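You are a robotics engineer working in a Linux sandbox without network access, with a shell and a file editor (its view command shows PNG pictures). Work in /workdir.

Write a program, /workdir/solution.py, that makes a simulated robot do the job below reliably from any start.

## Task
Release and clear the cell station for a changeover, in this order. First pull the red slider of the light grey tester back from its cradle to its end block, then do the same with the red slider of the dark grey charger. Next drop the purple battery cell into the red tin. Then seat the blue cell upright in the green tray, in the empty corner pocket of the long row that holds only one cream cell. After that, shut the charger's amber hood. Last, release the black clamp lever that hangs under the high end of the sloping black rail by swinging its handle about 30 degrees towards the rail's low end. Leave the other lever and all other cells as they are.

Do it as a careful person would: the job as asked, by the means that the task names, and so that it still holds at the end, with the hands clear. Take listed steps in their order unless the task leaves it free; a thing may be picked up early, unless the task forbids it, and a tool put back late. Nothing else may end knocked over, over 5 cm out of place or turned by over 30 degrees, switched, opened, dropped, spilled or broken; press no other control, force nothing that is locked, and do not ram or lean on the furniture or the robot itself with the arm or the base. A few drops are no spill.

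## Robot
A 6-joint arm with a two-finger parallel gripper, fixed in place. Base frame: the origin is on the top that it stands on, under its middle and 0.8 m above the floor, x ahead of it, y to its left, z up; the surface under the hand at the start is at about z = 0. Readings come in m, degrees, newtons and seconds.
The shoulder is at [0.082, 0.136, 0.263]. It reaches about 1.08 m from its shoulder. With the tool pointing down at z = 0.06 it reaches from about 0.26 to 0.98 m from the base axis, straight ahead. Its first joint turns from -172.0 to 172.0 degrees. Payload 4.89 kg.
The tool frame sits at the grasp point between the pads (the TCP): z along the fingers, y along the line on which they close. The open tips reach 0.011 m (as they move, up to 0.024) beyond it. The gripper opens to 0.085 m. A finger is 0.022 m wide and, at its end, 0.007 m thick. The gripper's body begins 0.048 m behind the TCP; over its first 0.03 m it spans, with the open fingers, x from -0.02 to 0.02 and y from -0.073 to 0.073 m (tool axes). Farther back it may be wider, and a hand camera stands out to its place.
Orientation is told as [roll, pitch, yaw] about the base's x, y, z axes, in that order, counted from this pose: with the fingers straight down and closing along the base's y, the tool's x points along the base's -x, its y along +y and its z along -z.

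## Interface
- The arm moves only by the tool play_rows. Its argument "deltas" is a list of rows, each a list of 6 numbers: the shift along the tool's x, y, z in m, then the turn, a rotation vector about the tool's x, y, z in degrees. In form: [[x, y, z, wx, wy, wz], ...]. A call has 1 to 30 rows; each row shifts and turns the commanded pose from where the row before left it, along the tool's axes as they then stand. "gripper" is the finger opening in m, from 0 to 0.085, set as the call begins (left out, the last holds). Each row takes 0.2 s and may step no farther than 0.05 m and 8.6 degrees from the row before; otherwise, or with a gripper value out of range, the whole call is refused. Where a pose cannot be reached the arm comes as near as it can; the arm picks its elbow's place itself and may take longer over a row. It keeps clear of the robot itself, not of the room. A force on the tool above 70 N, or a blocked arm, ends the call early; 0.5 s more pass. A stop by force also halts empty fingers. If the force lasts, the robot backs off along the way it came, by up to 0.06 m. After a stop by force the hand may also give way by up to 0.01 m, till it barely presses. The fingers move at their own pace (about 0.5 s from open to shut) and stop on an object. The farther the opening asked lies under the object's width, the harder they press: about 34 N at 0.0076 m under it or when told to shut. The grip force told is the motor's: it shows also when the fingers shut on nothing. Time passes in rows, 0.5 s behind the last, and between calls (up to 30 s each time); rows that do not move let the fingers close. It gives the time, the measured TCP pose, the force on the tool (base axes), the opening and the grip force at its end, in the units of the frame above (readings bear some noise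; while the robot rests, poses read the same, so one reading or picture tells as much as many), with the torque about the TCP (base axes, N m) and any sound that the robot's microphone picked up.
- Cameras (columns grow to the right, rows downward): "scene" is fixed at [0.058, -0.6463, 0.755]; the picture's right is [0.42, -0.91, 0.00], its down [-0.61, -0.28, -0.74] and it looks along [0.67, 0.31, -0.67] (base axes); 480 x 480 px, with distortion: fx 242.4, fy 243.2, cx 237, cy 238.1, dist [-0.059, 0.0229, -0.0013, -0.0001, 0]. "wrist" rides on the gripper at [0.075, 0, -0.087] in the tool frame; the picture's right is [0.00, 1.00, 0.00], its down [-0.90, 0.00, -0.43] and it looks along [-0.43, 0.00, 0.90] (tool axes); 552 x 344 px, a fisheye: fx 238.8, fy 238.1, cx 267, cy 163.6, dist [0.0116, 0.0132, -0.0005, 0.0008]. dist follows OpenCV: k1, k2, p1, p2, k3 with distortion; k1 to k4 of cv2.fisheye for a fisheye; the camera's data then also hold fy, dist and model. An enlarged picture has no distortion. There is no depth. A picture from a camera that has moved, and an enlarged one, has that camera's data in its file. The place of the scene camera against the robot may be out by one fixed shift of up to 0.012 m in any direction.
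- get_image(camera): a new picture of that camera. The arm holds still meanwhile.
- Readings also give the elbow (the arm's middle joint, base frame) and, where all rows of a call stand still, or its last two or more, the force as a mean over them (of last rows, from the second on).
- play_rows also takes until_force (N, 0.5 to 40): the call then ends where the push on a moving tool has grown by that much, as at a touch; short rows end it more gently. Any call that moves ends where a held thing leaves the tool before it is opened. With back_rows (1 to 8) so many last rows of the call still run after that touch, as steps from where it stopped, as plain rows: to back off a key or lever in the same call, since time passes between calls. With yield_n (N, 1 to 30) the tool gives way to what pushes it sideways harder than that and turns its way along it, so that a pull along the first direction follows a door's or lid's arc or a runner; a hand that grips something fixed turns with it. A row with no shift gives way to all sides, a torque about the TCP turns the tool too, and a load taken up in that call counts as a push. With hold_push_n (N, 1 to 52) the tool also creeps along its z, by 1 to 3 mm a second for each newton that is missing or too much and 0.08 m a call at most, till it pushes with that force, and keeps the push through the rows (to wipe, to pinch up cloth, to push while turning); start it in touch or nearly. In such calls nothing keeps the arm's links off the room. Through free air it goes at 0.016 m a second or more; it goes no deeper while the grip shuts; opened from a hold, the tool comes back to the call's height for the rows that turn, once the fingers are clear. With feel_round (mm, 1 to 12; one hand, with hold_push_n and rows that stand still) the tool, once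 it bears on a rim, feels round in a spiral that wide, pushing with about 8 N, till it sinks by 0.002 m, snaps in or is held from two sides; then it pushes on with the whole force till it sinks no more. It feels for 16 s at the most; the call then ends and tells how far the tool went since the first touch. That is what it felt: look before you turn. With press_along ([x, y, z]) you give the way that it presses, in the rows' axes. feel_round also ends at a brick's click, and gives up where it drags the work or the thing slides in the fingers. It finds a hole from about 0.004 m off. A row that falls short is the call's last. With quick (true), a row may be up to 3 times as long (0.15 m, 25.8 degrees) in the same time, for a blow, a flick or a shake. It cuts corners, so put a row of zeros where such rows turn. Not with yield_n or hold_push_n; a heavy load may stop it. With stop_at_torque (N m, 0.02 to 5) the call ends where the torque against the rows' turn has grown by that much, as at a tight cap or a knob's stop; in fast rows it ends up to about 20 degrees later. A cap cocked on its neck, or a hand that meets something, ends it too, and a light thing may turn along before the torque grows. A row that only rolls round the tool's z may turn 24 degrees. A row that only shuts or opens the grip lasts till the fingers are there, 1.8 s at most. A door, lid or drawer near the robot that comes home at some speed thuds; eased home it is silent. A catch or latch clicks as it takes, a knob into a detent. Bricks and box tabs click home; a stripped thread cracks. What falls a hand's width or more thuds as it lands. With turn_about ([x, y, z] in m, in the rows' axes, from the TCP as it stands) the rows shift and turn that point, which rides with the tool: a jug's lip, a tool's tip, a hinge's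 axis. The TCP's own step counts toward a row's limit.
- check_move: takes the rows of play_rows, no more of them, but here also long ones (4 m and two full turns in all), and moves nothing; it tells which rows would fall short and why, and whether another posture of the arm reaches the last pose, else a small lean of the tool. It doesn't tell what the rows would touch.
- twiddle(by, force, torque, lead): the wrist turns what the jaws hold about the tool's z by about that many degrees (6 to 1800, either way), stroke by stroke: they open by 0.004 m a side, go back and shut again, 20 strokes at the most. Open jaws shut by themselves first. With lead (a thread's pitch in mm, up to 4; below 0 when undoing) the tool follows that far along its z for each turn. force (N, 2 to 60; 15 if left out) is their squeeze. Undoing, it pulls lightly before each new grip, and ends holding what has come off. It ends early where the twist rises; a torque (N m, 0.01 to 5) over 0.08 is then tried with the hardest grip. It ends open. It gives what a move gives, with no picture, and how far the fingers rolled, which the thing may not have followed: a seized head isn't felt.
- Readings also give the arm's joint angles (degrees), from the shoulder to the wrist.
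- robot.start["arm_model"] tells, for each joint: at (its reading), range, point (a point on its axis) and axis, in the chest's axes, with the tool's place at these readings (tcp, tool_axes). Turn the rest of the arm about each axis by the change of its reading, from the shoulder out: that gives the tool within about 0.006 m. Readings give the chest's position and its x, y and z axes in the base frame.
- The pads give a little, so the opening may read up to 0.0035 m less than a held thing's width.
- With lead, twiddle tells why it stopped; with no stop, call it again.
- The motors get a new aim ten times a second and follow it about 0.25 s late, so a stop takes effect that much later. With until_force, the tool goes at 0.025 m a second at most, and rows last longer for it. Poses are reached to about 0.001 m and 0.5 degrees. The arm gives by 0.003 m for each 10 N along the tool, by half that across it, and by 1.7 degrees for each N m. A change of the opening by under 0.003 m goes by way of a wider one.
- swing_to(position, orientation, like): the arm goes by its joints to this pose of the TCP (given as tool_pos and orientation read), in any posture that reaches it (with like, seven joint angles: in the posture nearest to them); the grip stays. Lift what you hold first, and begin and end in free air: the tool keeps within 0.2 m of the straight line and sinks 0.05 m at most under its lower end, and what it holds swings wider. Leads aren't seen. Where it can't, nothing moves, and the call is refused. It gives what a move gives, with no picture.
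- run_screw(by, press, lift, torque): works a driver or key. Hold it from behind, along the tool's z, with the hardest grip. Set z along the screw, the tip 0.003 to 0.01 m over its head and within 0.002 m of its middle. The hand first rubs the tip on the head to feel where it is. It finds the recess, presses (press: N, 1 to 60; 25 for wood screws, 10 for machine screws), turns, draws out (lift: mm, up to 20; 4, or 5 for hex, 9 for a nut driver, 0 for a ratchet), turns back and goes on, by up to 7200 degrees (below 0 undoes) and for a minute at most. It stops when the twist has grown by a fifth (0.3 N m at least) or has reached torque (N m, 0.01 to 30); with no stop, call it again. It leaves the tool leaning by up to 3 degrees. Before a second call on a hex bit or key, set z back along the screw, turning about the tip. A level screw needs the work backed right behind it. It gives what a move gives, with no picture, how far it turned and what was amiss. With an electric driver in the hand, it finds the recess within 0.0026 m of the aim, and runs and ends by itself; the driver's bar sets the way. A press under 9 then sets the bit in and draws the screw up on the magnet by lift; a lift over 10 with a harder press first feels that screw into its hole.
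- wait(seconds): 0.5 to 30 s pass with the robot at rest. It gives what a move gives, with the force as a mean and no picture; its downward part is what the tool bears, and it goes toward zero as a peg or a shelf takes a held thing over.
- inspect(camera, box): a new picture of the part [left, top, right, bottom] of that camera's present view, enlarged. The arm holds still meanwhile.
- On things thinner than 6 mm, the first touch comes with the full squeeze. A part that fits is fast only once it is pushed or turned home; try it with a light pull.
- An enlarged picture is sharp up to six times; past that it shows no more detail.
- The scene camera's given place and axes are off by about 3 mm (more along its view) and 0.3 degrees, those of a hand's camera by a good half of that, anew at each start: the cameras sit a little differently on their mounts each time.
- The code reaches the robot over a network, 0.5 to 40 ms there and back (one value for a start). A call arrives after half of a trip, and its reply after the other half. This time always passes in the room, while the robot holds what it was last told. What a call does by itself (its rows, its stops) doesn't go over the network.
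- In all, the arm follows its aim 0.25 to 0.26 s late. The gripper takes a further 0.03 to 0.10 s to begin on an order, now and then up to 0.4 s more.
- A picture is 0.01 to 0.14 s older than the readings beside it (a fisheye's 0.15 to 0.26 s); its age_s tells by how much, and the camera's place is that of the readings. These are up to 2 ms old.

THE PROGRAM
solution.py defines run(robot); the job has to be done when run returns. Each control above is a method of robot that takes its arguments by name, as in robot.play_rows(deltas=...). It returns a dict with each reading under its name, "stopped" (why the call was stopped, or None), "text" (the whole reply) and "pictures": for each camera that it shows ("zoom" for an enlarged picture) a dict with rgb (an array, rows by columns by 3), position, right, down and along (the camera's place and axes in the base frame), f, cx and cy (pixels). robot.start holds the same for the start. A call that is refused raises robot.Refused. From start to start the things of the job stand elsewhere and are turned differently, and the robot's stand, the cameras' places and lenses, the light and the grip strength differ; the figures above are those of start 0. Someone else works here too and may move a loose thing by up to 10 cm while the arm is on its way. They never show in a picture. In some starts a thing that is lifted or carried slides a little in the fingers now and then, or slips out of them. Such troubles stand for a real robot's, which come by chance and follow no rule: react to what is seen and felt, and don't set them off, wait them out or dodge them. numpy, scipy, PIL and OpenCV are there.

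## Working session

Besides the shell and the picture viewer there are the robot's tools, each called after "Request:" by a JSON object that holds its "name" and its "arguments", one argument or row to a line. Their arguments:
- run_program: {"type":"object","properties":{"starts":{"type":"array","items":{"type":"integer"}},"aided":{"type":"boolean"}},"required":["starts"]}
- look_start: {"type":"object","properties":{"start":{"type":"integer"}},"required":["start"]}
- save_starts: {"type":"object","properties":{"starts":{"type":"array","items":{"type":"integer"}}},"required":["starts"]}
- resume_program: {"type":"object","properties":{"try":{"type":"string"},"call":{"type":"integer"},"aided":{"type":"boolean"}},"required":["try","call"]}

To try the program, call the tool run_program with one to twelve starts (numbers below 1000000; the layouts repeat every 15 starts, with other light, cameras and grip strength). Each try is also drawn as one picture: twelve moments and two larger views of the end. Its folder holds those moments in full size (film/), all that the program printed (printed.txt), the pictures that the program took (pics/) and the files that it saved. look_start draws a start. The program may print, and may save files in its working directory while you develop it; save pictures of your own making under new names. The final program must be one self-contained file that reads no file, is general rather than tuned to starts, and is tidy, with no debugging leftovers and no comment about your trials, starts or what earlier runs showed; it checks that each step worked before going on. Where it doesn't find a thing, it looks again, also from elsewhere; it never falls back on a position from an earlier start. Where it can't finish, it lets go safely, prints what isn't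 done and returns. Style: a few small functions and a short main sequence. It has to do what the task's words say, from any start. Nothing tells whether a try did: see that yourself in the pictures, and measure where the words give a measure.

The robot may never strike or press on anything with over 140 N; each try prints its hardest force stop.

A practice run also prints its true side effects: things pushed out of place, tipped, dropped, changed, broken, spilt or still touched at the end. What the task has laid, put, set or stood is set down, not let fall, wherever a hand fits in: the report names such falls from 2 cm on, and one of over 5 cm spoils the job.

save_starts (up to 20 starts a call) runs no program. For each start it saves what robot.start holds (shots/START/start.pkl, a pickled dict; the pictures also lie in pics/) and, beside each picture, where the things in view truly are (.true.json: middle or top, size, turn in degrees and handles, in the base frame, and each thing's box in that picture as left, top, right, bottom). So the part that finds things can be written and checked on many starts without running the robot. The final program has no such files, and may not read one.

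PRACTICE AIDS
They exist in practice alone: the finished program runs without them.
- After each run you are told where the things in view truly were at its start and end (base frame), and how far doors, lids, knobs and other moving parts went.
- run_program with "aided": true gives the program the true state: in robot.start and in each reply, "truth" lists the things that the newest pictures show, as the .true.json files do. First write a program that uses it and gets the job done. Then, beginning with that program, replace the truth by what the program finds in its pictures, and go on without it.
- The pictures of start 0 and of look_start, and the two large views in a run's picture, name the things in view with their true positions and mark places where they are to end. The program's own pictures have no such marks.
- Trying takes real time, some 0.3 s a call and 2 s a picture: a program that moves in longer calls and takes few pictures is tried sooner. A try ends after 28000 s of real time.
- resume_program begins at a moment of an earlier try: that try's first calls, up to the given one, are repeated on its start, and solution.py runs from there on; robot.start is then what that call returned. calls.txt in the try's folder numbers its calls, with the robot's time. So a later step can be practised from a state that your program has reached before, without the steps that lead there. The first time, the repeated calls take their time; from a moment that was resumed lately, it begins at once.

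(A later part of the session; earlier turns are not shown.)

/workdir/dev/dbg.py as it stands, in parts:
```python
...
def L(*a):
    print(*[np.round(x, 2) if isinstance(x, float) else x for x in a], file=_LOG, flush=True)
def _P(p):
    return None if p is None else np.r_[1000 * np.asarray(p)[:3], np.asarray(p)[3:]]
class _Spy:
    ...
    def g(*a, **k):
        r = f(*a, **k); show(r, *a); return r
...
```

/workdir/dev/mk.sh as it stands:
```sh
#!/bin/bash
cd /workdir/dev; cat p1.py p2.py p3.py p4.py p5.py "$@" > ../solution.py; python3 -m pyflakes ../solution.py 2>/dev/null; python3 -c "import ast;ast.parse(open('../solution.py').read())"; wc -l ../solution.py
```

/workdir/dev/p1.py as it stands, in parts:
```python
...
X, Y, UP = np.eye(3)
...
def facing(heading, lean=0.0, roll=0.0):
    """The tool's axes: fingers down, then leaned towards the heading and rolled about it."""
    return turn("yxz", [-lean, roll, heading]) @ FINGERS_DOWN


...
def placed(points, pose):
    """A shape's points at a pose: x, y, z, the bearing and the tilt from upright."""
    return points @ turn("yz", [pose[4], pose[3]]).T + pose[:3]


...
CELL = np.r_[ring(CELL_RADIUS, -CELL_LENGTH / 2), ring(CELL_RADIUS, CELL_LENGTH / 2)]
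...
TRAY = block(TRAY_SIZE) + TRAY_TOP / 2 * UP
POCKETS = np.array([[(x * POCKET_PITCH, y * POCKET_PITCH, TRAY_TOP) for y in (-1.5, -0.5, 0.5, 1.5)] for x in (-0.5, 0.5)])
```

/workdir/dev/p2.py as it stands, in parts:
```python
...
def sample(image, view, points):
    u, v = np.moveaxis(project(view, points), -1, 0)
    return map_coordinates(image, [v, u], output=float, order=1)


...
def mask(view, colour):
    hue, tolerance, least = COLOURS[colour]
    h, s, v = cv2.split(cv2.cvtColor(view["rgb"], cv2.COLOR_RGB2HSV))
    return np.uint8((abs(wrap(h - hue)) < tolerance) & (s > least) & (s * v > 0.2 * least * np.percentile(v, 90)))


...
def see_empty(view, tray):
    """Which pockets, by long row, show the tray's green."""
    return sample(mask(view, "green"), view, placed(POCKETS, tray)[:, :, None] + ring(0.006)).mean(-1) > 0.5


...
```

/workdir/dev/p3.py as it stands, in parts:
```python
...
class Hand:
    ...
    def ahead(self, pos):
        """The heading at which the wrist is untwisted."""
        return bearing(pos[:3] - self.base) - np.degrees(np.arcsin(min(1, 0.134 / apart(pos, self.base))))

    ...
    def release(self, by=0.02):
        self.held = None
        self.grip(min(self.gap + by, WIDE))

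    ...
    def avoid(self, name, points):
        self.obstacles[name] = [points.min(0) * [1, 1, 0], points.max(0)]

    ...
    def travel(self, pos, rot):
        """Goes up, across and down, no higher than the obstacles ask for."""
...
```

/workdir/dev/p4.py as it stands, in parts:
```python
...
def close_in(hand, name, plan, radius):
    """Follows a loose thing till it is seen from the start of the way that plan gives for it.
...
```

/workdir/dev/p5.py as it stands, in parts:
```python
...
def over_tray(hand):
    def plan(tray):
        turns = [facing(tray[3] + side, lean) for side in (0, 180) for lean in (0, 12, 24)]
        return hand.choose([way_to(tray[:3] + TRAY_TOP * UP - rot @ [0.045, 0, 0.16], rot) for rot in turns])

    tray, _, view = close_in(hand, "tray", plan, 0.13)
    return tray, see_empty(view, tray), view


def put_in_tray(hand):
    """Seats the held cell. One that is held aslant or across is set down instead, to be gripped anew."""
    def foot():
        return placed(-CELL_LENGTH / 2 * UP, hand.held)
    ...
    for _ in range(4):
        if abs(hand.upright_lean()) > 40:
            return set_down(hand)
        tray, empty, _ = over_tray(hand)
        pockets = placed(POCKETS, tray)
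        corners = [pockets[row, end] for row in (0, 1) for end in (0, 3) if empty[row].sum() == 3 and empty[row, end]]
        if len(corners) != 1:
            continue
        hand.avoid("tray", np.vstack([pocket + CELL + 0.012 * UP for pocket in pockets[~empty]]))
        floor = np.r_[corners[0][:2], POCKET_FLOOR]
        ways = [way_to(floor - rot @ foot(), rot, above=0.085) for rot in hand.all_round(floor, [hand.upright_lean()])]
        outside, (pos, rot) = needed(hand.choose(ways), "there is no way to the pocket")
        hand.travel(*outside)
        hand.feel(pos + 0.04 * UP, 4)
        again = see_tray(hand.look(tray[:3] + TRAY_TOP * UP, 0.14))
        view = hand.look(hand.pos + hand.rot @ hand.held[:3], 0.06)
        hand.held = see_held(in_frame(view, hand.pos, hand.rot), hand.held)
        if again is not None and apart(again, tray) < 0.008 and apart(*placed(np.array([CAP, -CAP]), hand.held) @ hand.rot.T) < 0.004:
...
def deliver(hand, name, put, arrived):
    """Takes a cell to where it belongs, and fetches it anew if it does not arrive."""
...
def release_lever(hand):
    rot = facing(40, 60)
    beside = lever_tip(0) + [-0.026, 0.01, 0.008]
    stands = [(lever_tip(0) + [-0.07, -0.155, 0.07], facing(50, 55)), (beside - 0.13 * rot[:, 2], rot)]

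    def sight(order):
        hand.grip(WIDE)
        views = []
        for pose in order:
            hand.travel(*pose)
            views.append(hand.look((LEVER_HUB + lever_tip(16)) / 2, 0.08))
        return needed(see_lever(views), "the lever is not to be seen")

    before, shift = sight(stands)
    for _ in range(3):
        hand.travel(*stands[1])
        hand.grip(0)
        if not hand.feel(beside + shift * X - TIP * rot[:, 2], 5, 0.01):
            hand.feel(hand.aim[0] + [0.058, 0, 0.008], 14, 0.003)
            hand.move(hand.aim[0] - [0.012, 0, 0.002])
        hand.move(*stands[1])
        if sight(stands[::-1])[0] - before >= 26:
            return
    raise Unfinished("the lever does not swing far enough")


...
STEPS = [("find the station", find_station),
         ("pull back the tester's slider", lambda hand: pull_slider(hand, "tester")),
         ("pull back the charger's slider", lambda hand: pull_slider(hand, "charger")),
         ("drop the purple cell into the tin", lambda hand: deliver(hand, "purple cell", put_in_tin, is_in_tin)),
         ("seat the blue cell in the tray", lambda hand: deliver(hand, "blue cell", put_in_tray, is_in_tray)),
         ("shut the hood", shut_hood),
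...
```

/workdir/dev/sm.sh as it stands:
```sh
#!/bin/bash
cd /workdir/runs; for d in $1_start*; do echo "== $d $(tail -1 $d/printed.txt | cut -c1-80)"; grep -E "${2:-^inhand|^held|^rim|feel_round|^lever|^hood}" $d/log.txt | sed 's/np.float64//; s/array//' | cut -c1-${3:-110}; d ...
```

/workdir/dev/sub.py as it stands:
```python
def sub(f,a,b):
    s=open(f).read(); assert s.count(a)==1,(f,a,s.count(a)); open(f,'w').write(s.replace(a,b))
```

Request:
{"name": "run_program", "arguments": {
  "starts": [30,31,32,33,34,35,36,37,38,39],
  "aided": true
}}

```text
start 30: the program ran to its end; ended at 209 s after 149 calls; force stops 0; side effects: none; picture: runs/024_start30/film.png
truly, at the start (base frame, m): red tester probe middle [0.707, -0.328, 0.056], slid to 0.013 (shut 0.0, open 0.013); red charger probe middle [0.416, -0.332, 0.056], slid to 0.013 (shut 0.0, open 0.013); purple returned cell middle [0.864, -0.483, 0.035], turned -2.0 degrees; red reject tin middle [0.761, -0.045, 0.048], turned 154.0 degrees; blue returned cell middle [0.55, -0.435, 0.035], turned 0.0 degrees; green finished tray pocket one top [0.821, -0.317, 0.003], turned 0.0 degrees; amber charger hood middle [0.377, -0.268, 0.093], turned to 80.0 degrees (shut 0.0, open 80.0); left black clamp lever middle [1.014, -0.05, 0.209], turned to -0.0 degrees (shut 0.0, open 32.0); black charge dial middle [0.478, -0.253, 0.049], turned to 0.0 degrees (shut 0.0, open 90.0); orange charge button middle [0.498, -0.33, 0.045], slid to -0.0 (shut 0.0, open 0.003)
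truly, at the end (base frame, m): red tester probe middle [0.72, -0.328, 0.056], slid to -0.0 (shut 0.0, open 0.013); red charger probe middle [0.429, -0.332, 0.056], slid to 0.0001 (shut 0.0, open 0.013); red reject tin middle [0.762, -0.043, 0.048], turned 155.0 degrees; blue returned cell middle [0.821, -0.317, 0.038], turned 21.0 degrees; green finished tray pocket one top [0.821, -0.317, 0.003], turned 0.0 degrees; amber charger hood middle [0.377, -0.332, 0.073], turned to 0.2 degrees (shut 0.0, open 80.0); left black clamp lever middle [1.025, -0.05, 0.213], turned to 32.0 degrees (shut 0.0, open 32.0); new cell middle [0.933, -0.258, 0.038], turned -141.0 degrees; new cell middle [0.971, -0.258, 0.038], turned 136.0 degrees; new cell middle [0.933, -0.296, 0.038], turned -20.0 degrees; new cell middle [0.971, -0.296, 0.038], turned -176.0 degrees; labelled cell middle [0.859, -0.203, 0.038], turned -46.0 degrees; labelled cell middle [0.859, -0.241, 0.038], turned -71.0 degrees; new cell middle [1.009, -0.296, 0.038], turned -9.0 degrees; black infeed tray middle [0.99, -0.277, 0.013], turned 0.0 degrees; labelled cell middle [0.821, -0.203, 0.038], turned 63.0 degrees
truly, parts that move: red tester probe slides from 0 (shut) to 13 (open) mm: 13 at the start, 0 to 13 on the way, -0 at the end; red charger probe slides from 0 (shut) to 13 (open) mm: 13 at the start, 0.1 to 13 on the way, 0.1 at the end; amber charger hood turns from 0 (shut) to 80 (open) degrees: 80 at the start, -0 to 80 on the way, 0.2 at the end; left black clamp lever turns from 0 (shut) to 32 (open) degrees: -0 at the start, -0 to 32 on the way, 32 at the end; black charge dial turns from 0 (shut) to 90 (open) degrees: 0 at the start, 0 to 0 on the way, 0 at the end; orange charge button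 slides from 0 (shut) to 3 (open) mm: -0 at the start, -0 to -0 on the way, -0 at the end; charger contact pin slides from 0 (shut) to 4 (open) mm: -0 at the start, -0 to -0 on the way, -0 at the end; green test button slides from 0 (shut) to 3 (open) mm: -0 at the start, -0 to -0 on the way, -0 at the end
All steps are done.

start 31: the program ran to its end; ended at 211 s after 148 calls; force stops 0; side effects: none; picture: runs/024_start31/film.png
truly, at the start (base frame, m): red tester probe middle [0.707, -0.328, 0.056], slid to 0.013 (shut 0.0, open 0.013); red charger probe middle [0.416, -0.332, 0.056], slid to 0.013 (shut 0.0, open 0.013); purple returned cell middle [0.895, -0.39, 0.035], turned 0.0 degrees; red reject tin middle [0.534, 0.027, 0.048], turned -134.0 degrees; blue returned cell middle [0.55, -0.399, 0.035], turned 0.0 degrees; green finished tray pocket one top [0.821, -0.281, 0.003], turned 0.0 degrees; amber charger hood middle [0.377, -0.268, 0.093], turned to 80.0 degrees (shut 0.0, open 80.0); left black clamp lever middle [1.014, -0.05, 0.209], turned to -0.0 degrees (shut 0.0, open 32.0); orange charge button middle [0.498, -0.33, 0.045], slid to -0.0 (shut 0.0, open 0.003); black charge dial middle [0.478, -0.253, 0.049], turned to 0.0 degrees (shut 0.0, open 90.0); green test button middle [0.728, -0.247, 0.045], slid to -0.0 (shut 0.0, open 0.003)
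truly, at the end (base frame, m): red tester probe middle [0.72, -0.328, 0.056], slid to 0.0 (shut 0.0, open 0.013); red charger probe middle [0.429, -0.332, 0.056], slid to 0.0 (shut 0.0, open 0.013); red reject tin middle [0.535, 0.028, 0.048], turned -133.0 degrees; blue returned cell middle [0.821, -0.281, 0.038], turned 52.0 degrees; amber charger hood middle [0.377, -0.332, 0.073], turned to -0.0 degrees (shut 0.0, open 80.0); left black clamp lever middle [1.025, -0.05, 0.213], turned to 32.0 degrees (shut 0.0, open 32.0); new cell middle [0.933, -0.222, 0.038], turned -141.0 degrees; new cell middle [0.971, -0.222, 0.038], turned 136.0 degrees; new cell middle [0.933, -0.26, 0.038], turned -20.0 degrees; new cell middle [0.971, -0.26, 0.038], turned -176.0 degrees; new cell middle [1.009, -0.26, 0.038], turned -9.0 degrees; labelled cell middle [0.859, -0.205, 0.038], turned -71.0 degrees; labelled cell middle [0.859, -0.167, 0.038], turned -46.0 degrees; new cell middle [1.047, -0.26, 0.038], turned 29.0 degrees; black infeed tray middle [0.99, -0.241, 0.013], turned 0.0 degrees; labelled cell middle [0.821, -0.167, 0.038], turned 63.0 degrees
truly, parts that move: red tester probe slides from 0 (shut) to 13 (open) mm: 13 at the start, 0 to 13 on the way, 0 at the end; red charger probe slides from 0 (shut) to 13 (open) mm: 13 at the start, 0 to 13 on the way, 0 at the end; amber charger hood turns from 0 (shut) to 80 (open) degrees: 80 at the start, -0 to 80 on the way, -0 at the end; left black clamp lever turns from 0 (shut) to 32 (open) degrees: -0 at the start, -0 to 32 on the way, 32 at the end; orange charge button slides from 0 (shut) to 3 (open) mm: -0 at the start, -0 to -0 on the way, -0 at the end; black charge dial turns from 0 (shut) to 90 (open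) degrees: 0 at the start, 0 to 0 on the way, 0 at the end; green test button slides from 0 (shut) to 3 (open) mm: -0 at the start, -0 to -0 on the way, -0 at the end; top left drawer slides from 0 (shut) to 380 (open) mm: 0 at the start, 0 to 0 on the way, 0 at the end
All steps are done.

start 32: the program ran to its end; ended at 205 s after 146 calls; force stops 0; side effects: none; picture: runs/024_start32/film.png
truly, at the start (base frame, m): red tester probe middle [0.268, -0.732, 0.056], slid to 0.013 (shut 0.0, open 0.013); red charger probe middle [0.06, -0.529, 0.056], slid to 0.013 (shut 0.0, open 0.013); purple returned cell middle [-0.064, -0.746, 0.035], turned -90.0 degrees; red reject tin middle [0.395, -0.518, 0.048], turned -176.0 degrees; blue returned cell middle [0.09, -0.688, 0.035], turned -45.0 degrees; green finished tray pocket one top [0.365, -0.796, 0.003], turned -45.0 degrees; amber charger hood middle [0.077, -0.456, 0.093], turned to 80.0 degrees (shut 0.0, open 80.0); left black clamp lever middle [0.682, -0.752, 0.209], turned to -0.0 degrees (shut 0.0, open 32.0); black charge dial middle [0.159, -0.517, 0.049], turned to 0.0 degrees (shut 0.0, open 90.0); orange charge button middle [0.119, -0.585, 0.045], slid to -0.0 (shut 0.0, open 0.003)
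truly, at the end (base frame, m): red charger probe middle [0.069, -0.538, 0.056], slid to 0.0001 (shut 0.0, open 0.013); purple returned cell middle [0.395, -0.516, 0.039], turned -50.0 degrees; red reject tin middle [0.395, -0.518, 0.048], turned -176.0 degrees; amber charger hood middle [0.032, -0.502, 0.073], turned to -0.0 degrees (shut 0.0, open 80.0); left black clamp lever middle [0.689, -0.76, 0.213], turned to 32.0 degrees (shut 0.0, open 32.0); new cell middle [0.486, -0.834, 0.038], turned 174.0 degrees; new cell middle [0.513, -0.861, 0.038], turned 91.0 degrees; new cell middle [0.459, -0.861, 0.038], turned -65.0 degrees; new cell middle [0.486, -0.887, 0.038], turned 139.0 degrees; labelled cell middle [0.446, -0.769, 0.038], turned -116.0 degrees; labelled cell middle [0.472, -0.742, 0.038], turned -91.0 degrees; new cell middle [0.513, -0.914, 0.038], turned -54.0 degrees; black infeed tray middle [0.513, -0.887, 0.013], turned -45.0 degrees; new cell middle [0.54, -0.941, 0.038], turned -16.0 degrees; labelled cell middle [0.445, -0.716, 0.038], turned 18.0 degrees; green finished tray middle [0.419, -0.769, 0.013], turned -45.0 degrees
truly, parts that move: red tester probe slides from 0 (shut) to 13 (open) mm: 13 at the start, 0 to 13 on the way, 0 at the end; red charger probe slides from 0 (shut) to 13 (open) mm: 13 at the start, 0.1 to 13 on the way, 0.1 at the end; amber charger hood turns from 0 (shut) to 80 (open) degrees: 80 at the start, -0 to 80 on the way, -0 at the end; left black clamp lever turns from 0 (shut) to 32 (open) degrees: -0 at the start, -0 to 32 on the way, 32 at the end; black charge dial turns from 0 (shut) to 90 (open) degrees: 0 at the start, 0 to 0 on the way, 0 at the end; orange charge button slides from 0 (shut) to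 3 (open) mm: -0 at the start, -0 to -0 on the way, -0 at the end; charger contact pin slides from 0 (shut) to 4 (open) mm: -0 at the start, -0 to -0 on the way, -0 at the end; tester contact pin slides from 0 (shut) to 4 (open) mm: -0 at the start, -0 to -0 on the way, -0 at the end
All steps are done.

start 33: the program ran to its end; ended at 199 s after 146 calls; force stops 0; side effects: none; picture: runs/024_start33/film.png
truly, at the start (base frame, m): red tester probe middle [0.328, 0.607, 0.056], slid to 0.013 (shut 0.0, open 0.013); red charger probe middle [0.332, 0.316, 0.056], slid to 0.013 (shut 0.0, open 0.013); purple returned cell middle [0.552, 0.798, 0.035], turned 64.0 degrees; red reject tin middle [0.085, 0.525, 0.048], turned 155.0 degrees; blue returned cell middle [0.408, 0.45, 0.035], turned 90.0 degrees; green finished tray pocket one top [0.29, 0.721, 0.003], turned 90.0 degrees; amber charger hood middle [0.268, 0.277, 0.093], turned to 80.0 degrees (shut 0.0, open 80.0); left black clamp lever middle [0.05, 0.914, 0.209], turned to -0.0 degrees (shut 0.0, open 32.0); black charge dial middle [0.253, 0.378, 0.049], turned to 0.0 degrees (shut 0.0, open 90.0)
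truly, at the end (base frame, m): purple returned cell middle [0.085, 0.536, 0.015], turned 159.0 degrees; red reject tin middle [0.083, 0.526, 0.048], turned 155.0 degrees; left black clamp lever middle [0.05, 0.925, 0.213], turned to 32.0 degrees (shut 0.0, open 32.0); new cell middle [0.231, 0.833, 0.038], turned -51.0 degrees; new cell middle [0.231, 0.871, 0.038], turned -134.0 degrees; new cell middle [0.269, 0.833, 0.038], turned 70.0 degrees; new cell middle [0.269, 0.871, 0.038], turned -86.0 degrees; new cell middle [0.269, 0.909, 0.038], turned 81.0 degrees; labelled cell middle [0.214, 0.759, 0.038], turned 19.0 degrees; labelled cell middle [0.176, 0.759, 0.038], turned 44.0 degrees; new cell middle [0.269, 0.947, 0.038], turned 119.0 degrees; black infeed tray middle [0.25, 0.89, 0.013], turned 90.0 degrees; labelled cell middle [0.176, 0.721, 0.038], turned 153.0 degrees; green finished tray middle [0.233, 0.74, 0.013], turned 90.0 degrees; white feed button middle [0.333, 1.029, 0.057], slid to -0.0 (shut 0.0, open 0.003); battery cell middle [-0.009, 1.014, 0.319], turned -90.0 degrees
truly, parts that move: red tester probe slides from 0 (shut) to 13 (open) mm: 13 at the start, 0 to 13 on the way, 0 at the end; red charger probe slides from 0 (shut) to 13 (open) mm: 13 at the start, 0.2 to 13 on the way, 0.2 at the end; amber charger hood turns from 0 (shut) to 80 (open) degrees: 80 at the start, -0 to 80 on the way, -0 at the end; left black clamp lever turns from 0 (shut) to 32 (open) degrees: -0 at the start, -0 to 32 on the way, 32 at the end; black charge dial turns from 0 (shut) to 90 (open) degrees: 0 at the start, 0 to 0 on the way, 0 at the end; green test button slides from 0 (shut) to 3 (open) mm: -0 at the start, -0 to -0 on the way, -0 at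 the end; tester contact pin slides from 0 (shut) to 4 (open) mm: -0 at the start, -0 to -0 on the way, -0 at the end; orange charge button slides from 0 (shut) to 3 (open) mm: -0 at the start, -0 to -0 on the way, -0 at the end
All steps are done.

start 34: the program ran to its end; ended at 209 s after 148 calls; force stops 0; side effects: none; picture: runs/024_start34/film.png
truly, at the start (base frame, m): red tester probe middle [0.607, -0.328, 0.056], slid to 0.013 (shut 0.0, open 0.013); red charger probe middle [0.316, -0.332, 0.056], slid to 0.013 (shut 0.0, open 0.013); purple returned cell middle [0.399, -0.47, 0.035], turned -152.0 degrees; red reject tin middle [0.361, -0.111, 0.048], turned 161.0 degrees; blue returned cell middle [0.45, -0.495, 0.035], turned 0.0 degrees; green finished tray pocket one top [0.721, -0.377, 0.003], turned 0.0 degrees; amber charger hood middle [0.277, -0.268, 0.093], turned to 80.0 degrees (shut 0.0, open 80.0); left black clamp lever middle [0.914, -0.05, 0.209], turned to -0.0 degrees (shut 0.0, open 32.0); orange charge button middle [0.398, -0.33, 0.045], slid to -0.0 (shut 0.0, open 0.003); black charge dial middle [0.378, -0.253, 0.049], turned to 0.0 degrees (shut 0.0, open 90.0)
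truly, at the end (base frame, m): red tester probe middle [0.62, -0.328, 0.056], slid to 0.0001 (shut 0.0, open 0.013); red charger probe middle [0.329, -0.332, 0.056], slid to -0.0 (shut 0.0, open 0.013); purple returned cell middle [0.36, -0.111, 0.039], turned -147.0 degrees; red reject tin middle [0.361, -0.111, 0.048], turned 161.0 degrees; blue returned cell middle [0.72, -0.377, 0.038], turned 55.0 degrees; green finished tray pocket one top [0.72, -0.377, 0.003], turned 0.0 degrees; amber charger hood middle [0.277, -0.332, 0.073], turned to -0.0 degrees (shut 0.0, open 80.0); left black clamp lever middle [0.925, -0.05, 0.213], turned to 32.0 degrees (shut 0.0, open 32.0); labelled cell middle [0.759, -0.263, 0.038], turned -46.0 degrees; new cell middle [0.833, -0.318, 0.038], turned -141.0 degrees; new cell middle [0.871, -0.318, 0.038], turned 136.0 degrees; labelled cell middle [0.759, -0.301, 0.038], turned -72.0 degrees; new cell middle [0.833, -0.356, 0.038], turned -20.0 degrees; new cell middle [0.871, -0.356, 0.038], turned -176.0 degrees; new cell middle [0.909, -0.356, 0.038], turned -9.0 degrees; black infeed tray middle [0.89, -0.337, 0.013], turned 0.0 degrees
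truly, parts that move: red tester probe slides from 0 (shut) to 13 (open) mm: 13 at the start, 0.1 to 13 on the way, 0.1 at the end; red charger probe slides from 0 (shut) to 13 (open) mm: 13 at the start, -0 to 13 on the way, -0 at the end; amber charger hood turns from 0 (shut) to 80 (open) degrees: 80 at the start, -0 to 80 on the way, -0 at the end; left black clamp lever turns from 0 (shut) to 32 (open) degrees: -0 at the start, -0 to 32 on the way, 32 at the end; orange charge button slides from 0 (shut) to 3 (open) mm: -0 at the start, -0 to -0 on the way, -0 at the end; black charge dial turns from 0 (shut) to 90 (open) degrees: 0 at the start, 0 to 0 on the way, 0 at the end; charger contact pin slides from 0 (shut) to 4 (open) mm: -0 at the start, -0 to -0 on the way, -0 at the end; tester contact pin slides from 0 (shut) to 4 (open) mm: -0 at the start, -0 to -0 on the way, -0 at the end
All steps are done.

start 35: the program ran to its end; ended at 207 s after 143 calls; force stops 0; side effects: none; picture: runs/024_start35/film.png
truly, at the start (base frame, m): red tester probe middle [0.707, -0.328, 0.056], slid to 0.013 (shut 0.0, open 0.013); red charger probe middle [0.416, -0.332, 0.056], slid to 0.013 (shut 0.0, open 0.013); purple returned cell middle [0.666, -0.396, 0.035], turned -123.0 degrees; red reject tin middle [0.484, -0.081, 0.048], turned -34.0 degrees; blue returned cell middle [0.55, -0.399, 0.035], turned 0.0 degrees; green finished tray pocket one top [0.821, -0.281, 0.003], turned 0.0 degrees; amber charger hood middle [0.377, -0.268, 0.093], turned to 80.0 degrees (shut 0.0, open 80.0); left black clamp lever middle [1.014, -0.05, 0.209], turned to -0.0 degrees (shut 0.0, open 32.0); black charge dial middle [0.478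, -0.253, 0.049], turned to 0.0 degrees (shut 0.0, open 90.0); orange charge button middle [0.498, -0.33, 0.045], slid to -0.0 (shut 0.0, open 0.003); green test button middle [0.728, -0.247, 0.045], slid to -0.0 (shut 0.0, open 0.003)
truly, at the end (base frame, m): red tester probe middle [0.72, -0.328, 0.056], slid to -0.0 (shut 0.0, open 0.013); red charger probe middle [0.429, -0.332, 0.056], slid to -0.0 (shut 0.0, open 0.013); purple returned cell middle [0.484, -0.08, 0.039], turned -123.0 degrees; red reject tin middle [0.484, -0.081, 0.048], turned -34.0 degrees; blue returned cell middle [0.822, -0.28, 0.038], turned 51.0 degrees; green finished tray pocket one top [0.821, -0.281, 0.003], turned 0.0 degrees; amber charger hood middle [0.377, -0.332, 0.073], turned to -0.0 degrees (shut 0.0, open 80.0); left black clamp lever middle [1.025, -0.05, 0.213], turned to 32.0 degrees (shut 0.0, open 32.0); new cell middle [0.933, -0.222, 0.038], turned -141.0 degrees; new cell middle [0.971, -0.222, 0.038], turned 136.0 degrees; new cell middle [0.933, -0.26, 0.038], turned -20.0 degrees; new cell middle [0.971, -0.26, 0.038], turned -176.0 degrees; new cell middle [1.009, -0.26, 0.038], turned -9.0 degrees; labelled cell middle [0.859, -0.205, 0.038], turned -71.0 degrees; labelled cell middle [0.859, -0.167, 0.038], turned -46.0 degrees; new cell middle [1.047, -0.26, 0.038], turned 29.0 degrees
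truly, parts that move: red tester probe slides from 0 (shut) to 13 (open) mm: 13 at the start, -0 to 13 on the way, -0 at the end; red charger probe slides from 0 (shut) to 13 (open) mm: 13 at the start, 0 to 13 on the way, -0 at the end; amber charger hood turns from 0 (shut) to 80 (open) degrees: 80 at the start, -0 to 80 on the way, -0 at the end; left black clamp lever turns from 0 (shut) to 32 (open) degrees: -0 at the start, -0 to 32 on the way, 32 at the end; black charge dial turns from 0 (shut) to 90 (open) degrees: 0 at the start, 0 to 0 on the way, 0 at the end; orange charge button slides from 0 (shut) to 3 (open) mm: -0 at the start, -0 to -0 on the way, -0 at the end; green test button slides from 0 (shut) to 3 (open) mm: -0 at the start, -0 to -0 on the way, -0 at the end; charger contact pin slides from 0 (shut) to 4 (open) mm: -0 at the start, -0 to -0 on the way, -0 at the end
All steps are done.

start 36: the program ran to its end; ended at 209 s after 147 calls; force stops 0; side effects: none; picture: runs/024_start36/film.png
truly, at the start (base frame, m): red tester probe middle [0.268, -0.732, 0.056], slid to 0.013 (shut 0.0, open 0.013); red charger probe middle [0.06, -0.529, 0.056], slid to 0.013 (shut 0.0, open 0.013); purple returned cell middle [-0.026, -0.834, 0.035], turned -85.0 degrees; red reject tin middle [0.35, -0.405, 0.048], turned 125.0 degrees; blue returned cell middle [0.091, -0.687, 0.035], turned -45.0 degrees; green finished tray pocket one top [0.366, -0.795, 0.003], turned -45.0 degrees; amber charger hood middle [0.077, -0.456, 0.093], turned to 80.0 degrees (shut 0.0, open 80.0); left black clamp lever middle [0.682, -0.752, 0.209], turned to -0.0 degrees (shut 0.0, open 32.0); black charge dial middle [0.159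, -0.517, 0.049], turned to 0.0 degrees (shut 0.0, open 90.0); orange charge button middle [0.119, -0.585, 0.045], slid to -0.0 (shut 0.0, open 0.003)
truly, at the end (base frame, m): red charger probe middle [0.069, -0.538, 0.056], slid to 0.0002 (shut 0.0, open 0.013); purple returned cell middle [0.345, -0.404, 0.015], turned 19.0 degrees; red reject tin middle [0.35, -0.406, 0.048], turned 124.0 degrees; amber charger hood middle [0.032, -0.502, 0.073], turned to -0.0 degrees (shut 0.0, open 80.0); left black clamp lever middle [0.689, -0.76, 0.213], turned to 32.0 degrees (shut 0.0, open 32.0); new cell middle [0.486, -0.833, 0.038], turned 174.0 degrees; new cell middle [0.513, -0.86, 0.038], turned 91.0 degrees; new cell middle [0.46, -0.86, 0.038], turned -65.0 degrees; new cell middle [0.486, -0.887, 0.038], turned 139.0 degrees; labelled cell middle [0.446, -0.769, 0.038], turned -116.0 degrees; new cell middle [0.513, -0.914, 0.038], turned -54.0 degrees; labelled cell middle [0.473, -0.742, 0.038], turned -91.0 degrees; black infeed tray middle [0.513, -0.887, 0.013], turned -45.0 degrees; new cell middle [0.54, -0.94, 0.038], turned -16.0 degrees; labelled cell middle [0.446, -0.715, 0.038], turned 18.0 degrees; green finished tray middle [0.419, -0.769, 0.013], turned -45.0 degrees
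truly, parts that move: red tester probe slides from 0 (shut) to 13 (open) mm: 13 at the start, 0 to 13 on the way, 0 at the end; red charger probe slides from 0 (shut) to 13 (open) mm: 13 at the start, 0.2 to 13 on the way, 0.2 at the end; amber charger hood turns from 0 (shut) to 80 (open) degrees: 80 at the start, -0 to 80 on the way, -0 at the end; left black clamp lever turns from 0 (shut) to 32 (open) degrees: -0 at the start, -0 to 32 on the way, 32 at the end; black charge dial turns from 0 (shut) to 90 (open) degrees: 0 at the start, 0 to 0 on the way, 0 at the end; orange charge button slides from 0 (shut) to 3 (open) mm: -0 at the start, -0 to -0 on the way, -0 at the end; charger contact pin slides from 0 (shut) to 4 (open) mm: -0 at the start, -0 to -0 on the way, -0 at the end; tester contact pin slides from 0 (shut) to 4 (open) mm: -0 at the start, -0 to -0 on the way, -0 at the end
All steps are done.

start 37: the program ran to its end; ended at 203 s after 145 calls; force stops 0; side effects: none; picture: runs/024_start37/film.png
truly, at the start (base frame, m): red tester probe middle [0.661, 0.197, 0.056], slid to 0.013 (shut 0.0, open 0.013); red charger probe middle [0.458, -0.011, 0.056], slid to 0.013 (shut 0.0, open 0.013); purple returned cell middle [0.753, 0.008, 0.035], turned -95.0 degrees; red reject tin middle [0.226, 0.274, 0.048], turned -128.0 degrees; blue returned cell middle [0.595, 0.041, 0.035], turned 45.0 degrees; green finished tray pocket one top [0.704, 0.316, 0.003], turned 45.0 degrees; amber charger hood middle [0.385, 0.006, 0.093], turned to 80.0 degrees (shut 0.0, open 80.0); left black clamp lever middle [0.682, 0.611, 0.209], turned to -0.0 degrees (shut 0.0, open 32.0); orange charge button middle [0.515,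 0.048, 0.045], slid to -0.0 (shut 0.0, open 0.003); black charge dial middle [0.446, 0.088, 0.049], turned to 0.0 degrees (shut 0.0, open 90.0)
truly, at the end (base frame, m): red tester probe middle [0.671, 0.207, 0.056], slid to -0.0 (shut 0.0, open 0.013); red charger probe middle [0.468, -0.002, 0.056], slid to 0.0 (shut 0.0, open 0.013); red reject tin middle [0.225, 0.273, 0.048], turned -128.0 degrees; blue returned cell middle [0.704, 0.315, 0.038], turned 55.0 degrees; green finished tray pocket one top [0.704, 0.316, 0.003], turned 45.0 degrees; amber charger hood middle [0.431, -0.039, 0.073], turned to 0.3 degrees (shut 0.0, open 80.0); left black clamp lever middle [0.689, 0.619, 0.213], turned to 32.0 degrees (shut 0.0, open 32.0); new cell middle [0.741, 0.437, 0.038], turned -96.0 degrees; new cell middle [0.768, 0.464, 0.038], turned -179.0 degrees; new cell middle [0.768, 0.41, 0.038], turned 24.0 degrees; new cell middle [0.795, 0.437, 0.038], turned -131.0 degrees; new cell middle [0.822, 0.464, 0.038], turned 36.0 degrees; labelled cell middle [0.677, 0.397, 0.038], turned -26.0 degrees; new cell middle [0.849, 0.491, 0.038], turned 74.0 degrees; labelled cell middle [0.65, 0.423, 0.038], turned -1.0 degrees; black infeed tray middle [0.795, 0.464, 0.013], turned 45.0 degrees
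truly, parts that move: red tester probe slides from 0 (shut) to 13 (open) mm: 13 at the start, 0 to 13 on the way, -0 at the end; red charger probe slides from 0 (shut) to 13 (open) mm: 13 at the start, 0 to 13 on the way, 0 at the end; amber charger hood turns from 0 (shut) to 80 (open) degrees: 80 at the start, -0 to 80 on the way, 0.3 at the end; left black clamp lever turns from 0 (shut) to 32 (open) degrees: -0 at the start, -0 to 32 on the way, 32 at the end; orange charge button slides from 0 (shut) to 3 (open) mm: -0 at the start, -0 to -0 on the way, -0 at the end; black charge dial turns from 0 (shut) to 90 (open) degrees: 0 at the start, 0 to 0 on the way, 0 at the end; green test button slides from 0 (shut) to 3 (open) mm: -0 at the start, -0 to -0 on the way, -0 at the end; top left drawer slides from 0 (shut) to 380 (open) mm: 0 at the start, 0 to 0 on the way, 0 at the end
All steps are done.

start 38: the program ran to its end; ended at 207 s after 146 calls; force stops 0; side effects: none; picture: runs/024_start38/film.png
truly, at the start (base frame, m): red tester probe middle [0.707, -0.378, 0.056], slid to 0.013 (shut 0.0, open 0.013); red charger probe middle [0.416, -0.382, 0.056], slid to 0.013 (shut 0.0, open 0.013); purple returned cell middle [0.899, -0.514, 0.035], turned -178.0 degrees; red reject tin middle [0.558, -0.151, 0.048], turned -146.0 degrees; blue returned cell middle [0.55, -0.443, 0.035], turned 0.0 degrees; green finished tray pocket one top [0.821, -0.325, 0.003], turned 0.0 degrees; amber charger hood middle [0.377, -0.318, 0.093], turned to 80.0 degrees (shut 0.0, open 80.0); left black clamp lever middle [1.014, -0.1, 0.209], turned to -0.0 degrees (shut 0.0, open 32.0)
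truly, at the end (base frame, m): red tester probe middle [0.72, -0.378, 0.056], slid to 0.0003 (shut 0.0, open 0.013); red charger probe middle [0.429, -0.382, 0.056], slid to 0.0003 (shut 0.0, open 0.013); red reject tin middle [0.558, -0.151, 0.048], turned -146.0 degrees; blue returned cell middle [0.821, -0.325, 0.038], turned -23.0 degrees; green finished tray pocket one top [0.821, -0.325, 0.003], turned 0.0 degrees; amber charger hood middle [0.377, -0.382, 0.073], turned to -0.0 degrees (shut 0.0, open 80.0); left black clamp lever middle [1.025, -0.1, 0.213], turned to 32.0 degrees (shut 0.0, open 32.0); new cell middle [0.933, -0.266, 0.038], turned -141.0 degrees; new cell middle [0.971, -0.266, 0.038], turned 136.0 degrees; new cell middle [0.933, -0.304, 0.038], turned -20.0 degrees; new cell middle [0.971, -0.304, 0.038], turned -176.0 degrees; new cell middle [1.009, -0.304, 0.038], turned -9.0 degrees; labelled cell middle [0.859, -0.249, 0.038], turned -71.0 degrees; labelled cell middle [0.859, -0.211, 0.038], turned -46.0 degrees; new cell middle [1.047, -0.304, 0.038], turned 29.0 degrees; black infeed tray middle [0.99, -0.285, 0.013], turned 0.0 degrees
truly, parts that move: red tester probe slides from 0 (shut) to 13 (open) mm: 13 at the start, 0.3 to 13 on the way, 0.3 at the end; red charger probe slides from 0 (shut) to 13 (open) mm: 13 at the start, 0.3 to 13 on the way, 0.3 at the end; amber charger hood turns from 0 (shut) to 80 (open) degrees: 80 at the start, -0 to 80 on the way, -0 at the end; left black clamp lever turns from 0 (shut) to 32 (open) degrees: -0 at the start, -0 to 32 on the way, 32 at the end; green test button slides from 0 (shut) to 3 (open) mm: -0 at the start, -0 to -0 on the way, -0 at the end; orange charge button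 slides from 0 (shut) to 3 (open) mm: -0 at the start, -0 to -0 on the way, -0 at the end; black charge dial turns from 0 (shut) to 90 (open) degrees: 0 at the start, 0 to 0 on the way, 0 at the end; charger contact pin slides from 0 (shut) to 4 (open) mm: -0 at the start, -0 to -0 on the way, -0 at the end
All steps are done.

start 39: the program ran to its end; ended at 199 s after 142 calls; force stops 0; side effects: none; picture: runs/024_start39/film.png
truly, at the start (base frame, m): red tester probe middle [0.697, 0.233, 0.056], slid to 0.013 (shut 0.0, open 0.013); red charger probe middle [0.494, 0.024, 0.056], slid to 0.013 (shut 0.0, open 0.013); purple returned cell middle [0.709, 0.03, 0.035], turned 105.0 degrees; red reject tin middle [0.349, 0.338, 0.048], turned 39.0 degrees; blue returned cell middle [0.645, 0.062, 0.035], turned 45.0 degrees; green finished tray pocket one top [0.753, 0.337, 0.003], turned 45.0 degrees; amber charger hood middle [0.421, 0.042, 0.093], turned to 80.0 degrees (shut 0.0, open 80.0); left black clamp lever middle [0.717, 0.646, 0.209], turned to -0.0 degrees (shut 0.0, open 32.0); orange charge button middle [0.55, 0.083, 0.045], slid to -0.0 (shut 0.0, open 0.003); black charge dial middle [0.482, 0.124, 0.049], turned to 0.0 degrees (shut 0.0, open 90.0); green test button middle [0.654, 0.305, 0.045], slid to -0.0 (shut 0.0, open 0.003)
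truly, at the end (base frame, m): red tester probe middle [0.706, 0.242, 0.056], slid to 0.0 (shut 0.0, open 0.013); red charger probe middle [0.503, 0.033, 0.056], slid to 0.0001 (shut 0.0, open 0.013); red reject tin middle [0.349, 0.338, 0.048], turned 39.0 degrees; blue returned cell middle [0.753, 0.337, 0.038], turned 68.0 degrees; green finished tray pocket one top [0.753, 0.337, 0.003], turned 45.0 degrees; amber charger hood middle [0.466, -0.004, 0.073], turned to -0.0 degrees (shut 0.0, open 80.0); left black clamp lever middle [0.725, 0.654, 0.213], turned to 32.0 degrees (shut 0.0, open 32.0); new cell middle [0.791, 0.458, 0.038], turned -96.0 degrees; new cell middle [0.818, 0.485, 0.038], turned -179.0 degrees; new cell middle [0.818, 0.431, 0.038], turned 24.0 degrees; new cell middle [0.844, 0.458, 0.038], turned -131.0 degrees; new cell middle [0.871, 0.485, 0.038], turned 36.0 degrees; labelled cell middle [0.726, 0.418, 0.038], turned -26.0 degrees; labelled cell middle [0.699, 0.445, 0.038], turned -1.0 degrees; new cell middle [0.898, 0.512, 0.038], turned 74.0 degrees; black infeed tray middle [0.844, 0.485, 0.013], turned 45.0 degrees
truly, parts that move: red tester probe slides from 0 (shut) to 13 (open) mm: 13 at the start, 0 to 13 on the way, 0 at the end; red charger probe slides from 0 (shut) to 13 (open) mm: 13 at the start, 0.1 to 13 on the way, 0.1 at the end; amber charger hood turns from 0 (shut) to 80 (open) degrees: 80 at the start, -0 to 80 on the way, -0 at the end; left black clamp lever turns from 0 (shut) to 32 (open) degrees: -0 at the start, -0 to 32 on the way, 32 at the end; orange charge button slides from 0 (shut) to 3 (open) mm: -0 at the start, -0 to -0 on the way, -0 at the end; black charge dial turns from 0 (shut)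 to 90 (open) degrees: 0 at the start, 0 to 0 on the way, 0 at the end; green test button slides from 0 (shut) to 3 (open) mm: -0 at the start, -0 to -0 on the way, -0 at the end; top left drawer slides from 0 (shut) to 380 (open) mm: 0 at the start, 0 to 0 on the way, 0 at the end
All steps are done.
```

```bash
cd /workdir/runs; for s in 30 31 33 37; do echo == $s; grep -B1 -A1 -E "gripper': 0.03[34][0-9]" 024_start$s/log.txt | cut -c1-175; done; ../dev/sm.sh 024 "^lever|^hood|feel_round|thud|^held" 60 | paste -sd' ' | sed 's/==/\n==/g' | cut -c1-420
```

```text
== 30
  #81 t111 0 {'seconds': 0.5} [ 56.8 284.3  68.5] e [-1.3  1.1  8.4] F [-0.5 -0.9  0.2] g 0.02 j -16 -16 
  #82 t112 1 {'gripper': 0.0341} [ 56.7 284.3  68.4] e [-0.1 -0.  -0.1] F [-0.4  0.2  1. ] g 0.03 j -16 -16 
  #83 t114 7  [ 58.3 283.8 189.5] e [ 0.2  0.6 -0.6] F [ 0.8  0.4 -0.4] g 0.03 j -16 -16 
== 31
== 33
  #78 t102 0 {'seconds': 0.5} [-76.7 243.2  63.9] e [0.8 1.  3.8] F [0.3 0.  1. ] g 0.02 j 73 0 
  #79 t103 1 {'gripper': 0.0343} [-76.8 243.1  63.8] e [-0.1 -0.1 -0.1] F [-0.1 -0.8 -0.5] g 0.03 j 73 0 
  #80 t105 7  [-78.3 241.6 189.7] e [-0.8 -0.5 -0.4] F [-0.3  0.1  0.2] g 0.03 j 72 0 
== 37
  #77 t104 0 {'seconds': 0.5} [-262.2  362.1   68.8] e [0.1 0.1 8.7] F [-0.1  0.4  0.1] g 0.02 j 34 0 
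  #78 t105 1 {'gripper': 0.0341} [-262.2  362.1   68.8] e [0. 0. 0.] F [ 0.1 -0.2 -0.1] g 0.03 j 34 0 
  #79 t107 7  [-261.6  361.   191.1] e [ 0.7 -1.   1. ] F [ 0.4 -0.6 -0.8] g 0.03 j 34 0 

== 024_start30 All steps are done. held [  1.1   0.4  29.3  -0.  179.6] 0.05 hood 79 hood -4 lever (0, (0.0)) lever (34, (-0.002)) 
== 024_start31 All steps are done. held [ -0.5  -0.8  27.4   0.  180.7] 0.03   #109 t149 5 {'hold_push_n': 8, 'feel_round': 5} [113.4  47 hood 80 hood -2 lever (2, (-0.002)) lever (36, (-0.005)) 
== 024_start32 All steps are done. held [  0.2  -0.2  29.7   0.  180.4] 0.05 hood 80   #125 t170 28 {'until_force': 12} [-326.9  -67.9   77.3] e  hood -4 lever (0, (0.0)) lever (34, (-0.002)) 
== 024_start33 All steps are done. held [  0.2  -0.7  29.5  -0.  179.8] 0.05 hood 80   #125 t165 28 {'until_force': 12} [-331.4  -65.6   77.4] e  hood -2 lever (2, (-0.002)) lever (34, (-0.002)) 
== 024_start34 All steps are done. held [ -0.5  -0.1  30.3   0.  179.4] 0.03   #109 t147 5 {'hold_push_n': 8, 'feel_round': 5} [111.5 -49 hood 79   #127 t174 28 {'until_force': 12} [-331.   -64.4   77.7] e  hood -1 lever (0, (0.0010000000000000009)) lever (34, (-0.0010000000000000009)) 
== 024_start35 All steps are done. held [ -0.8   0.1  30.1  -0.  180. ] 0.03 hood 80 hood -3 lever (6, (-0.006)) lever (32, (-0.0010000000000000009)) 
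== 024_start36 All steps are done. held [  0.6   0.9  28.1   0.  180.5] 0.04 hood 80   #126 t174 28 {'until_force': 12} [-326.3  -68.4   76.8] e  hood -10 lever (6, (-0.007)) lever (34, (-0.002999999999999999)) 
== 024_start37 All steps are done. held [ -1.9   0.7  29.3  -0.  179.3] 0.05 hood 79 hood -8 lever (6, (-0.007)) lever (32, (-0.002)) 
== 024_start38 All steps are done. held [  0.1  -0.6  32.   -0.  181.1] 0.03 hood 80 hood -1 lever (4, (-0.004)) lever (32, (0.0010000000000000009)) 
== 024_start39 All steps are done. held [ -0.   -1.1  28.8   0.  179.5] 0.04 hood 79   #121 t165 28 {'until_force': 12} [-330.4  -64.9   77.7] e  hood -3 lever (4, (-0.005)) lever (34, (-0.002999999999999999))
```

```bash
cd /workdir/runs; grep -h "until_force': 14" 024_start*/log.txt 017_start*/log.txt | sed 's/.*14} //' | cut -c1-130; grep -h "until_force': 12" 024_start3[0-4]/log.txt | sed 's/.*12} //' | cut -c1-150
```

```text
[312.5 264.7 181. ] e [-14.    1.1  -3.6] F [-0.7  0.5 -1.1] g 0.0 j -23 -45 stopped in row 19: touch
[312.9 265.6 181. ] e [-11.3   1.5  -3.4] F [-2.6  1.  -1.4] g 0.0 j -23 -45 stopped in row 21: touch
[312.5 264.2 180.9] e [-13.8   0.4  -3.7] F [-0.2 -0.5 -1.6] g 0.0 j -70 -48 stopped in row 19: touch
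[312.5 263.9 180.9] e [-11.9   0.   -3.6] F [-0.5 -0.3 -2.4] g 0.0 j 70 -42 stopped in row 20: touch
[312.7 265.1 182.4] e [-14.7   1.3  -2.3] F [-0.5  0.9 -0.6] g 0.0 j -26 -50 stopped in row 19: touch
[311.6 265.8 181.6] e [-8.5  2.  -2.9] F [-0.7  0.4 -0.4] g 0.0 j -23 -45 stopped in row 21: touch
[311.1 264.7 182.2] e [-8.3  0.7 -2.5] F [-0.3  0.1 -1.1] g 0.0 j -70 -48 stopped in row 21: touch
[311.1 264.6 182.1] e [-8.4  0.8 -2.2] F [-2.2  1.2 -1.7] g 0.0 j 22 -44 stopped in row 22: touch
[312.6 265.8 181.1] e [-9.5  2.2 -3.1] F [-2.2  0.  -1. ] g 0.0 j -26 -49 stopped in row 21: touch
[311.9 265.7 182.2] e [-9.5  1.8 -2.5] F [-0.2  0.1 -0.4] g 0.0 j 24 -43 stopped in row 21: touch
[310.7 265.2 182.6] e [-9.7  1.4 -2.2] F [-1.9  2.3 -2. ] g 0.0 j -23 -46 stopped in row 21: touch
[310.9 264.5 183.4] e [-11.6   0.9  -1.4] F [-2.3  1.3 -1. ] g 0.0 j -26 -49 stopped in row 20: touch
[312.4 264.4 181. ] e [-12.1   0.8  -3.4] F [-2.8  1.3 -1.6] g 0.0 j -23 -45 stopped in row 20: touch
[312.5 264.7 180.2] e [-11.8   0.9  -4.2] F [-1.   0.2 -2.9] g 0.0 j -26 -49 stopped in row 20: touch
[311.9 265.5 181.6] e [-9.5  2.  -2.9] F [-2.  -0.4 -1.2] g 0.0 j -26 -49 stopped in row 21: touch
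[313.7 264.  181.1] e [-12.4  -0.   -3.2] F [-3.4  0.3 -0.6] g 0.0 j -70 -48 stopped in row 20: touch
[312.5 264.3 181.9] e [-7.9  0.4 -2.8] F [-1.9  0.1 -1.4] g 0.0 j -70 -48 stopped in row 21: touch
[312.1 265.3 183.2] e [-14.    1.6  -1.6] F [-2.3  1.8 -1.3] g 0.0 j -26 -49 stopped in row 19: touch
[311.6 263.6 182.2] e [-11.7  -0.1  -2.1] F [-3.5  1.2 -1.6] g 0.0 j 24 -43 stopped in row 20: touch
[-331.3  -65.9   77.8] e [-0.3  2.5 11.6] F [ 0.6 -0.1  3.3] g 0.01 j -74 -84 stopped in row 21: touch
[-331.4  -65.5   77.4] e [-0.4  3.  11.2] F [-0.   0.5  4.7] g 0.01 j -74 -84 stopped in row 22: touch
[-326.9  -67.9   77.3] e [-1.  -0.3 11.4] F [ 0.4 -0.1  4.5] g 0.01 j -112 -82 stopped in row 23: touch heard: thud
[-331.4  -65.6   77.4] e [-0.4  2.8 11.2] F [ 1.7 -1.3  3.6] g 0.01 j 14 -85 stopped in row 21: touch heard: thud
[-331.   -64.4   77.7] e [-0.   4.  11.5] F [-0.3  0.8  2.7] g 0.01 j -83 -88 stopped in row 21: touch heard: thud
```

View /workdir/runs/024_start37/film.png

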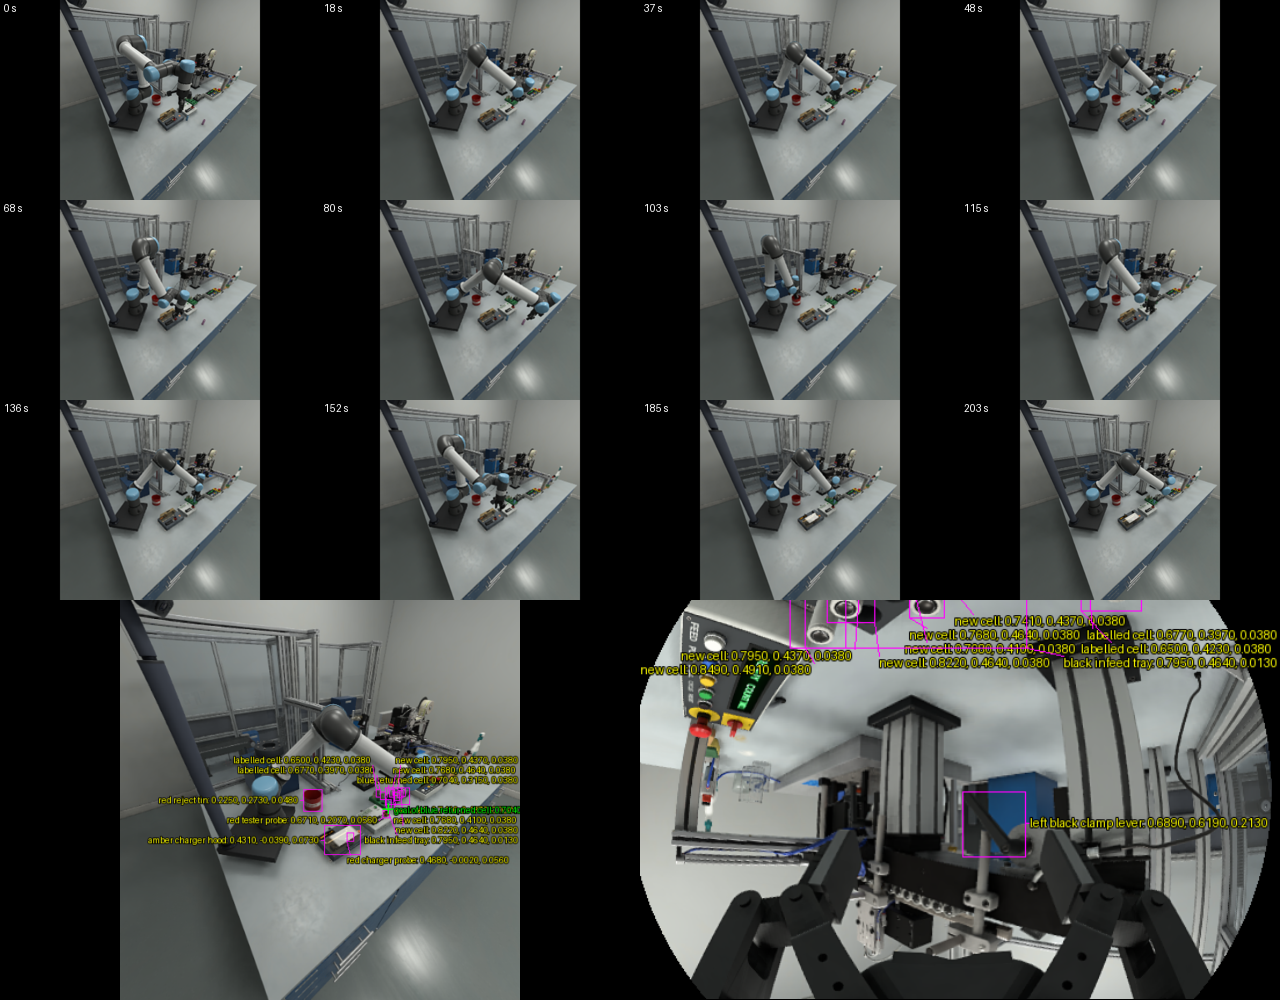

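```bash
cd /workdir/dev; python3 - <<'E'
from sub import sub
sub('p5.py','''    before, shift = sight(stands)
''','''    _, shift = sight(stands)
''')
sub('p5.py','''[0] - before >= 26:''','''[0] >= 28:''')
sub('p2.py','''    """Which pockets, by long row, show the tray's green."""
    return sample(mask(view, "green"), view,''','''    """Which pockets, by long row, hold no cream cell."""
    return sample(mask(view, "green") | mask(view, "blue"), view,''')
sub('p5.py','''    tray, _, view = close_in(hand, "tray", plan, 0.13)
    return tray, see_empty(view, tray), view
''','''    tray, _, view = close_in(hand, "tray", plan, 0.13)
    empty = see_empty(view, tray)
    hand.avoid("tray", placed(TRAY, tray))
    for index, pocket in enumerate(placed(POCKETS, tray)[~empty]):
        hand.avoid(f"cream cell {index}", pocket + CELL + 0.012 * UP)
    return tray, empty, view
''')
sub('p5.py','''        hand.avoid("tray", np.vstack([pocket + CELL + 0.012 * UP for pocket in pockets[~empty]]))
''','''        del hand.obstacles["tray"]
''')
E
cat > q3.py <<'E'


_PLAN = {}
def _inject(name, at, lean, head=None):
    """Wraps the put step so that the first carry ends in a drop."""
    def put(hand, real):
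        if name not in _PLAN:
            _PLAN[name] = 1
            p = np.array(at(hand))
            hand.travel(p, facing(hand.ahead(p) + (head or 0), lean))
            hand.release(); L('INJECTED DROP', _P(p))
            raise Slipped
        real(hand)
    return put
def _case(robot):
    rng = np.random.default_rng(int(abs(robot.start['joint angles'][0]) * 1e2) + SEED)
    def towards(goal):
        def at(hand):
            s = rng.uniform(*SHARE); g = hand.seen.get(goal, hand.pos)
            p = hand.pos + s * (g[:3] - hand.pos); p[2] = 0.175 if s > 0.1 else 0.11
            return p
        return at
    a = _inject('p', towards('tin'), rng.uniform(-4, 4), rng.uniform(-30, 30)); b = _inject('b', towards('tray'), rng.uniform(-4, 4), rng.uniform(-30, 30))
    STEPS[1:] = [('purple', lambda h: deliver(h, 'purple cell', lambda h: a(h, put_in_tin), is_in_tin)),
                 ('blue', lambda h: deliver(h, 'blue cell', lambda h: b(h, put_in_tray), is_in_tray))]
SEED = 0; SHARE = (0, 1)
_run2 = run
def run(robot):
    _case(robot); _run2(robot)
E
./mk.sh dbg.py q3.py
```

```text
965 ../solution.py
```

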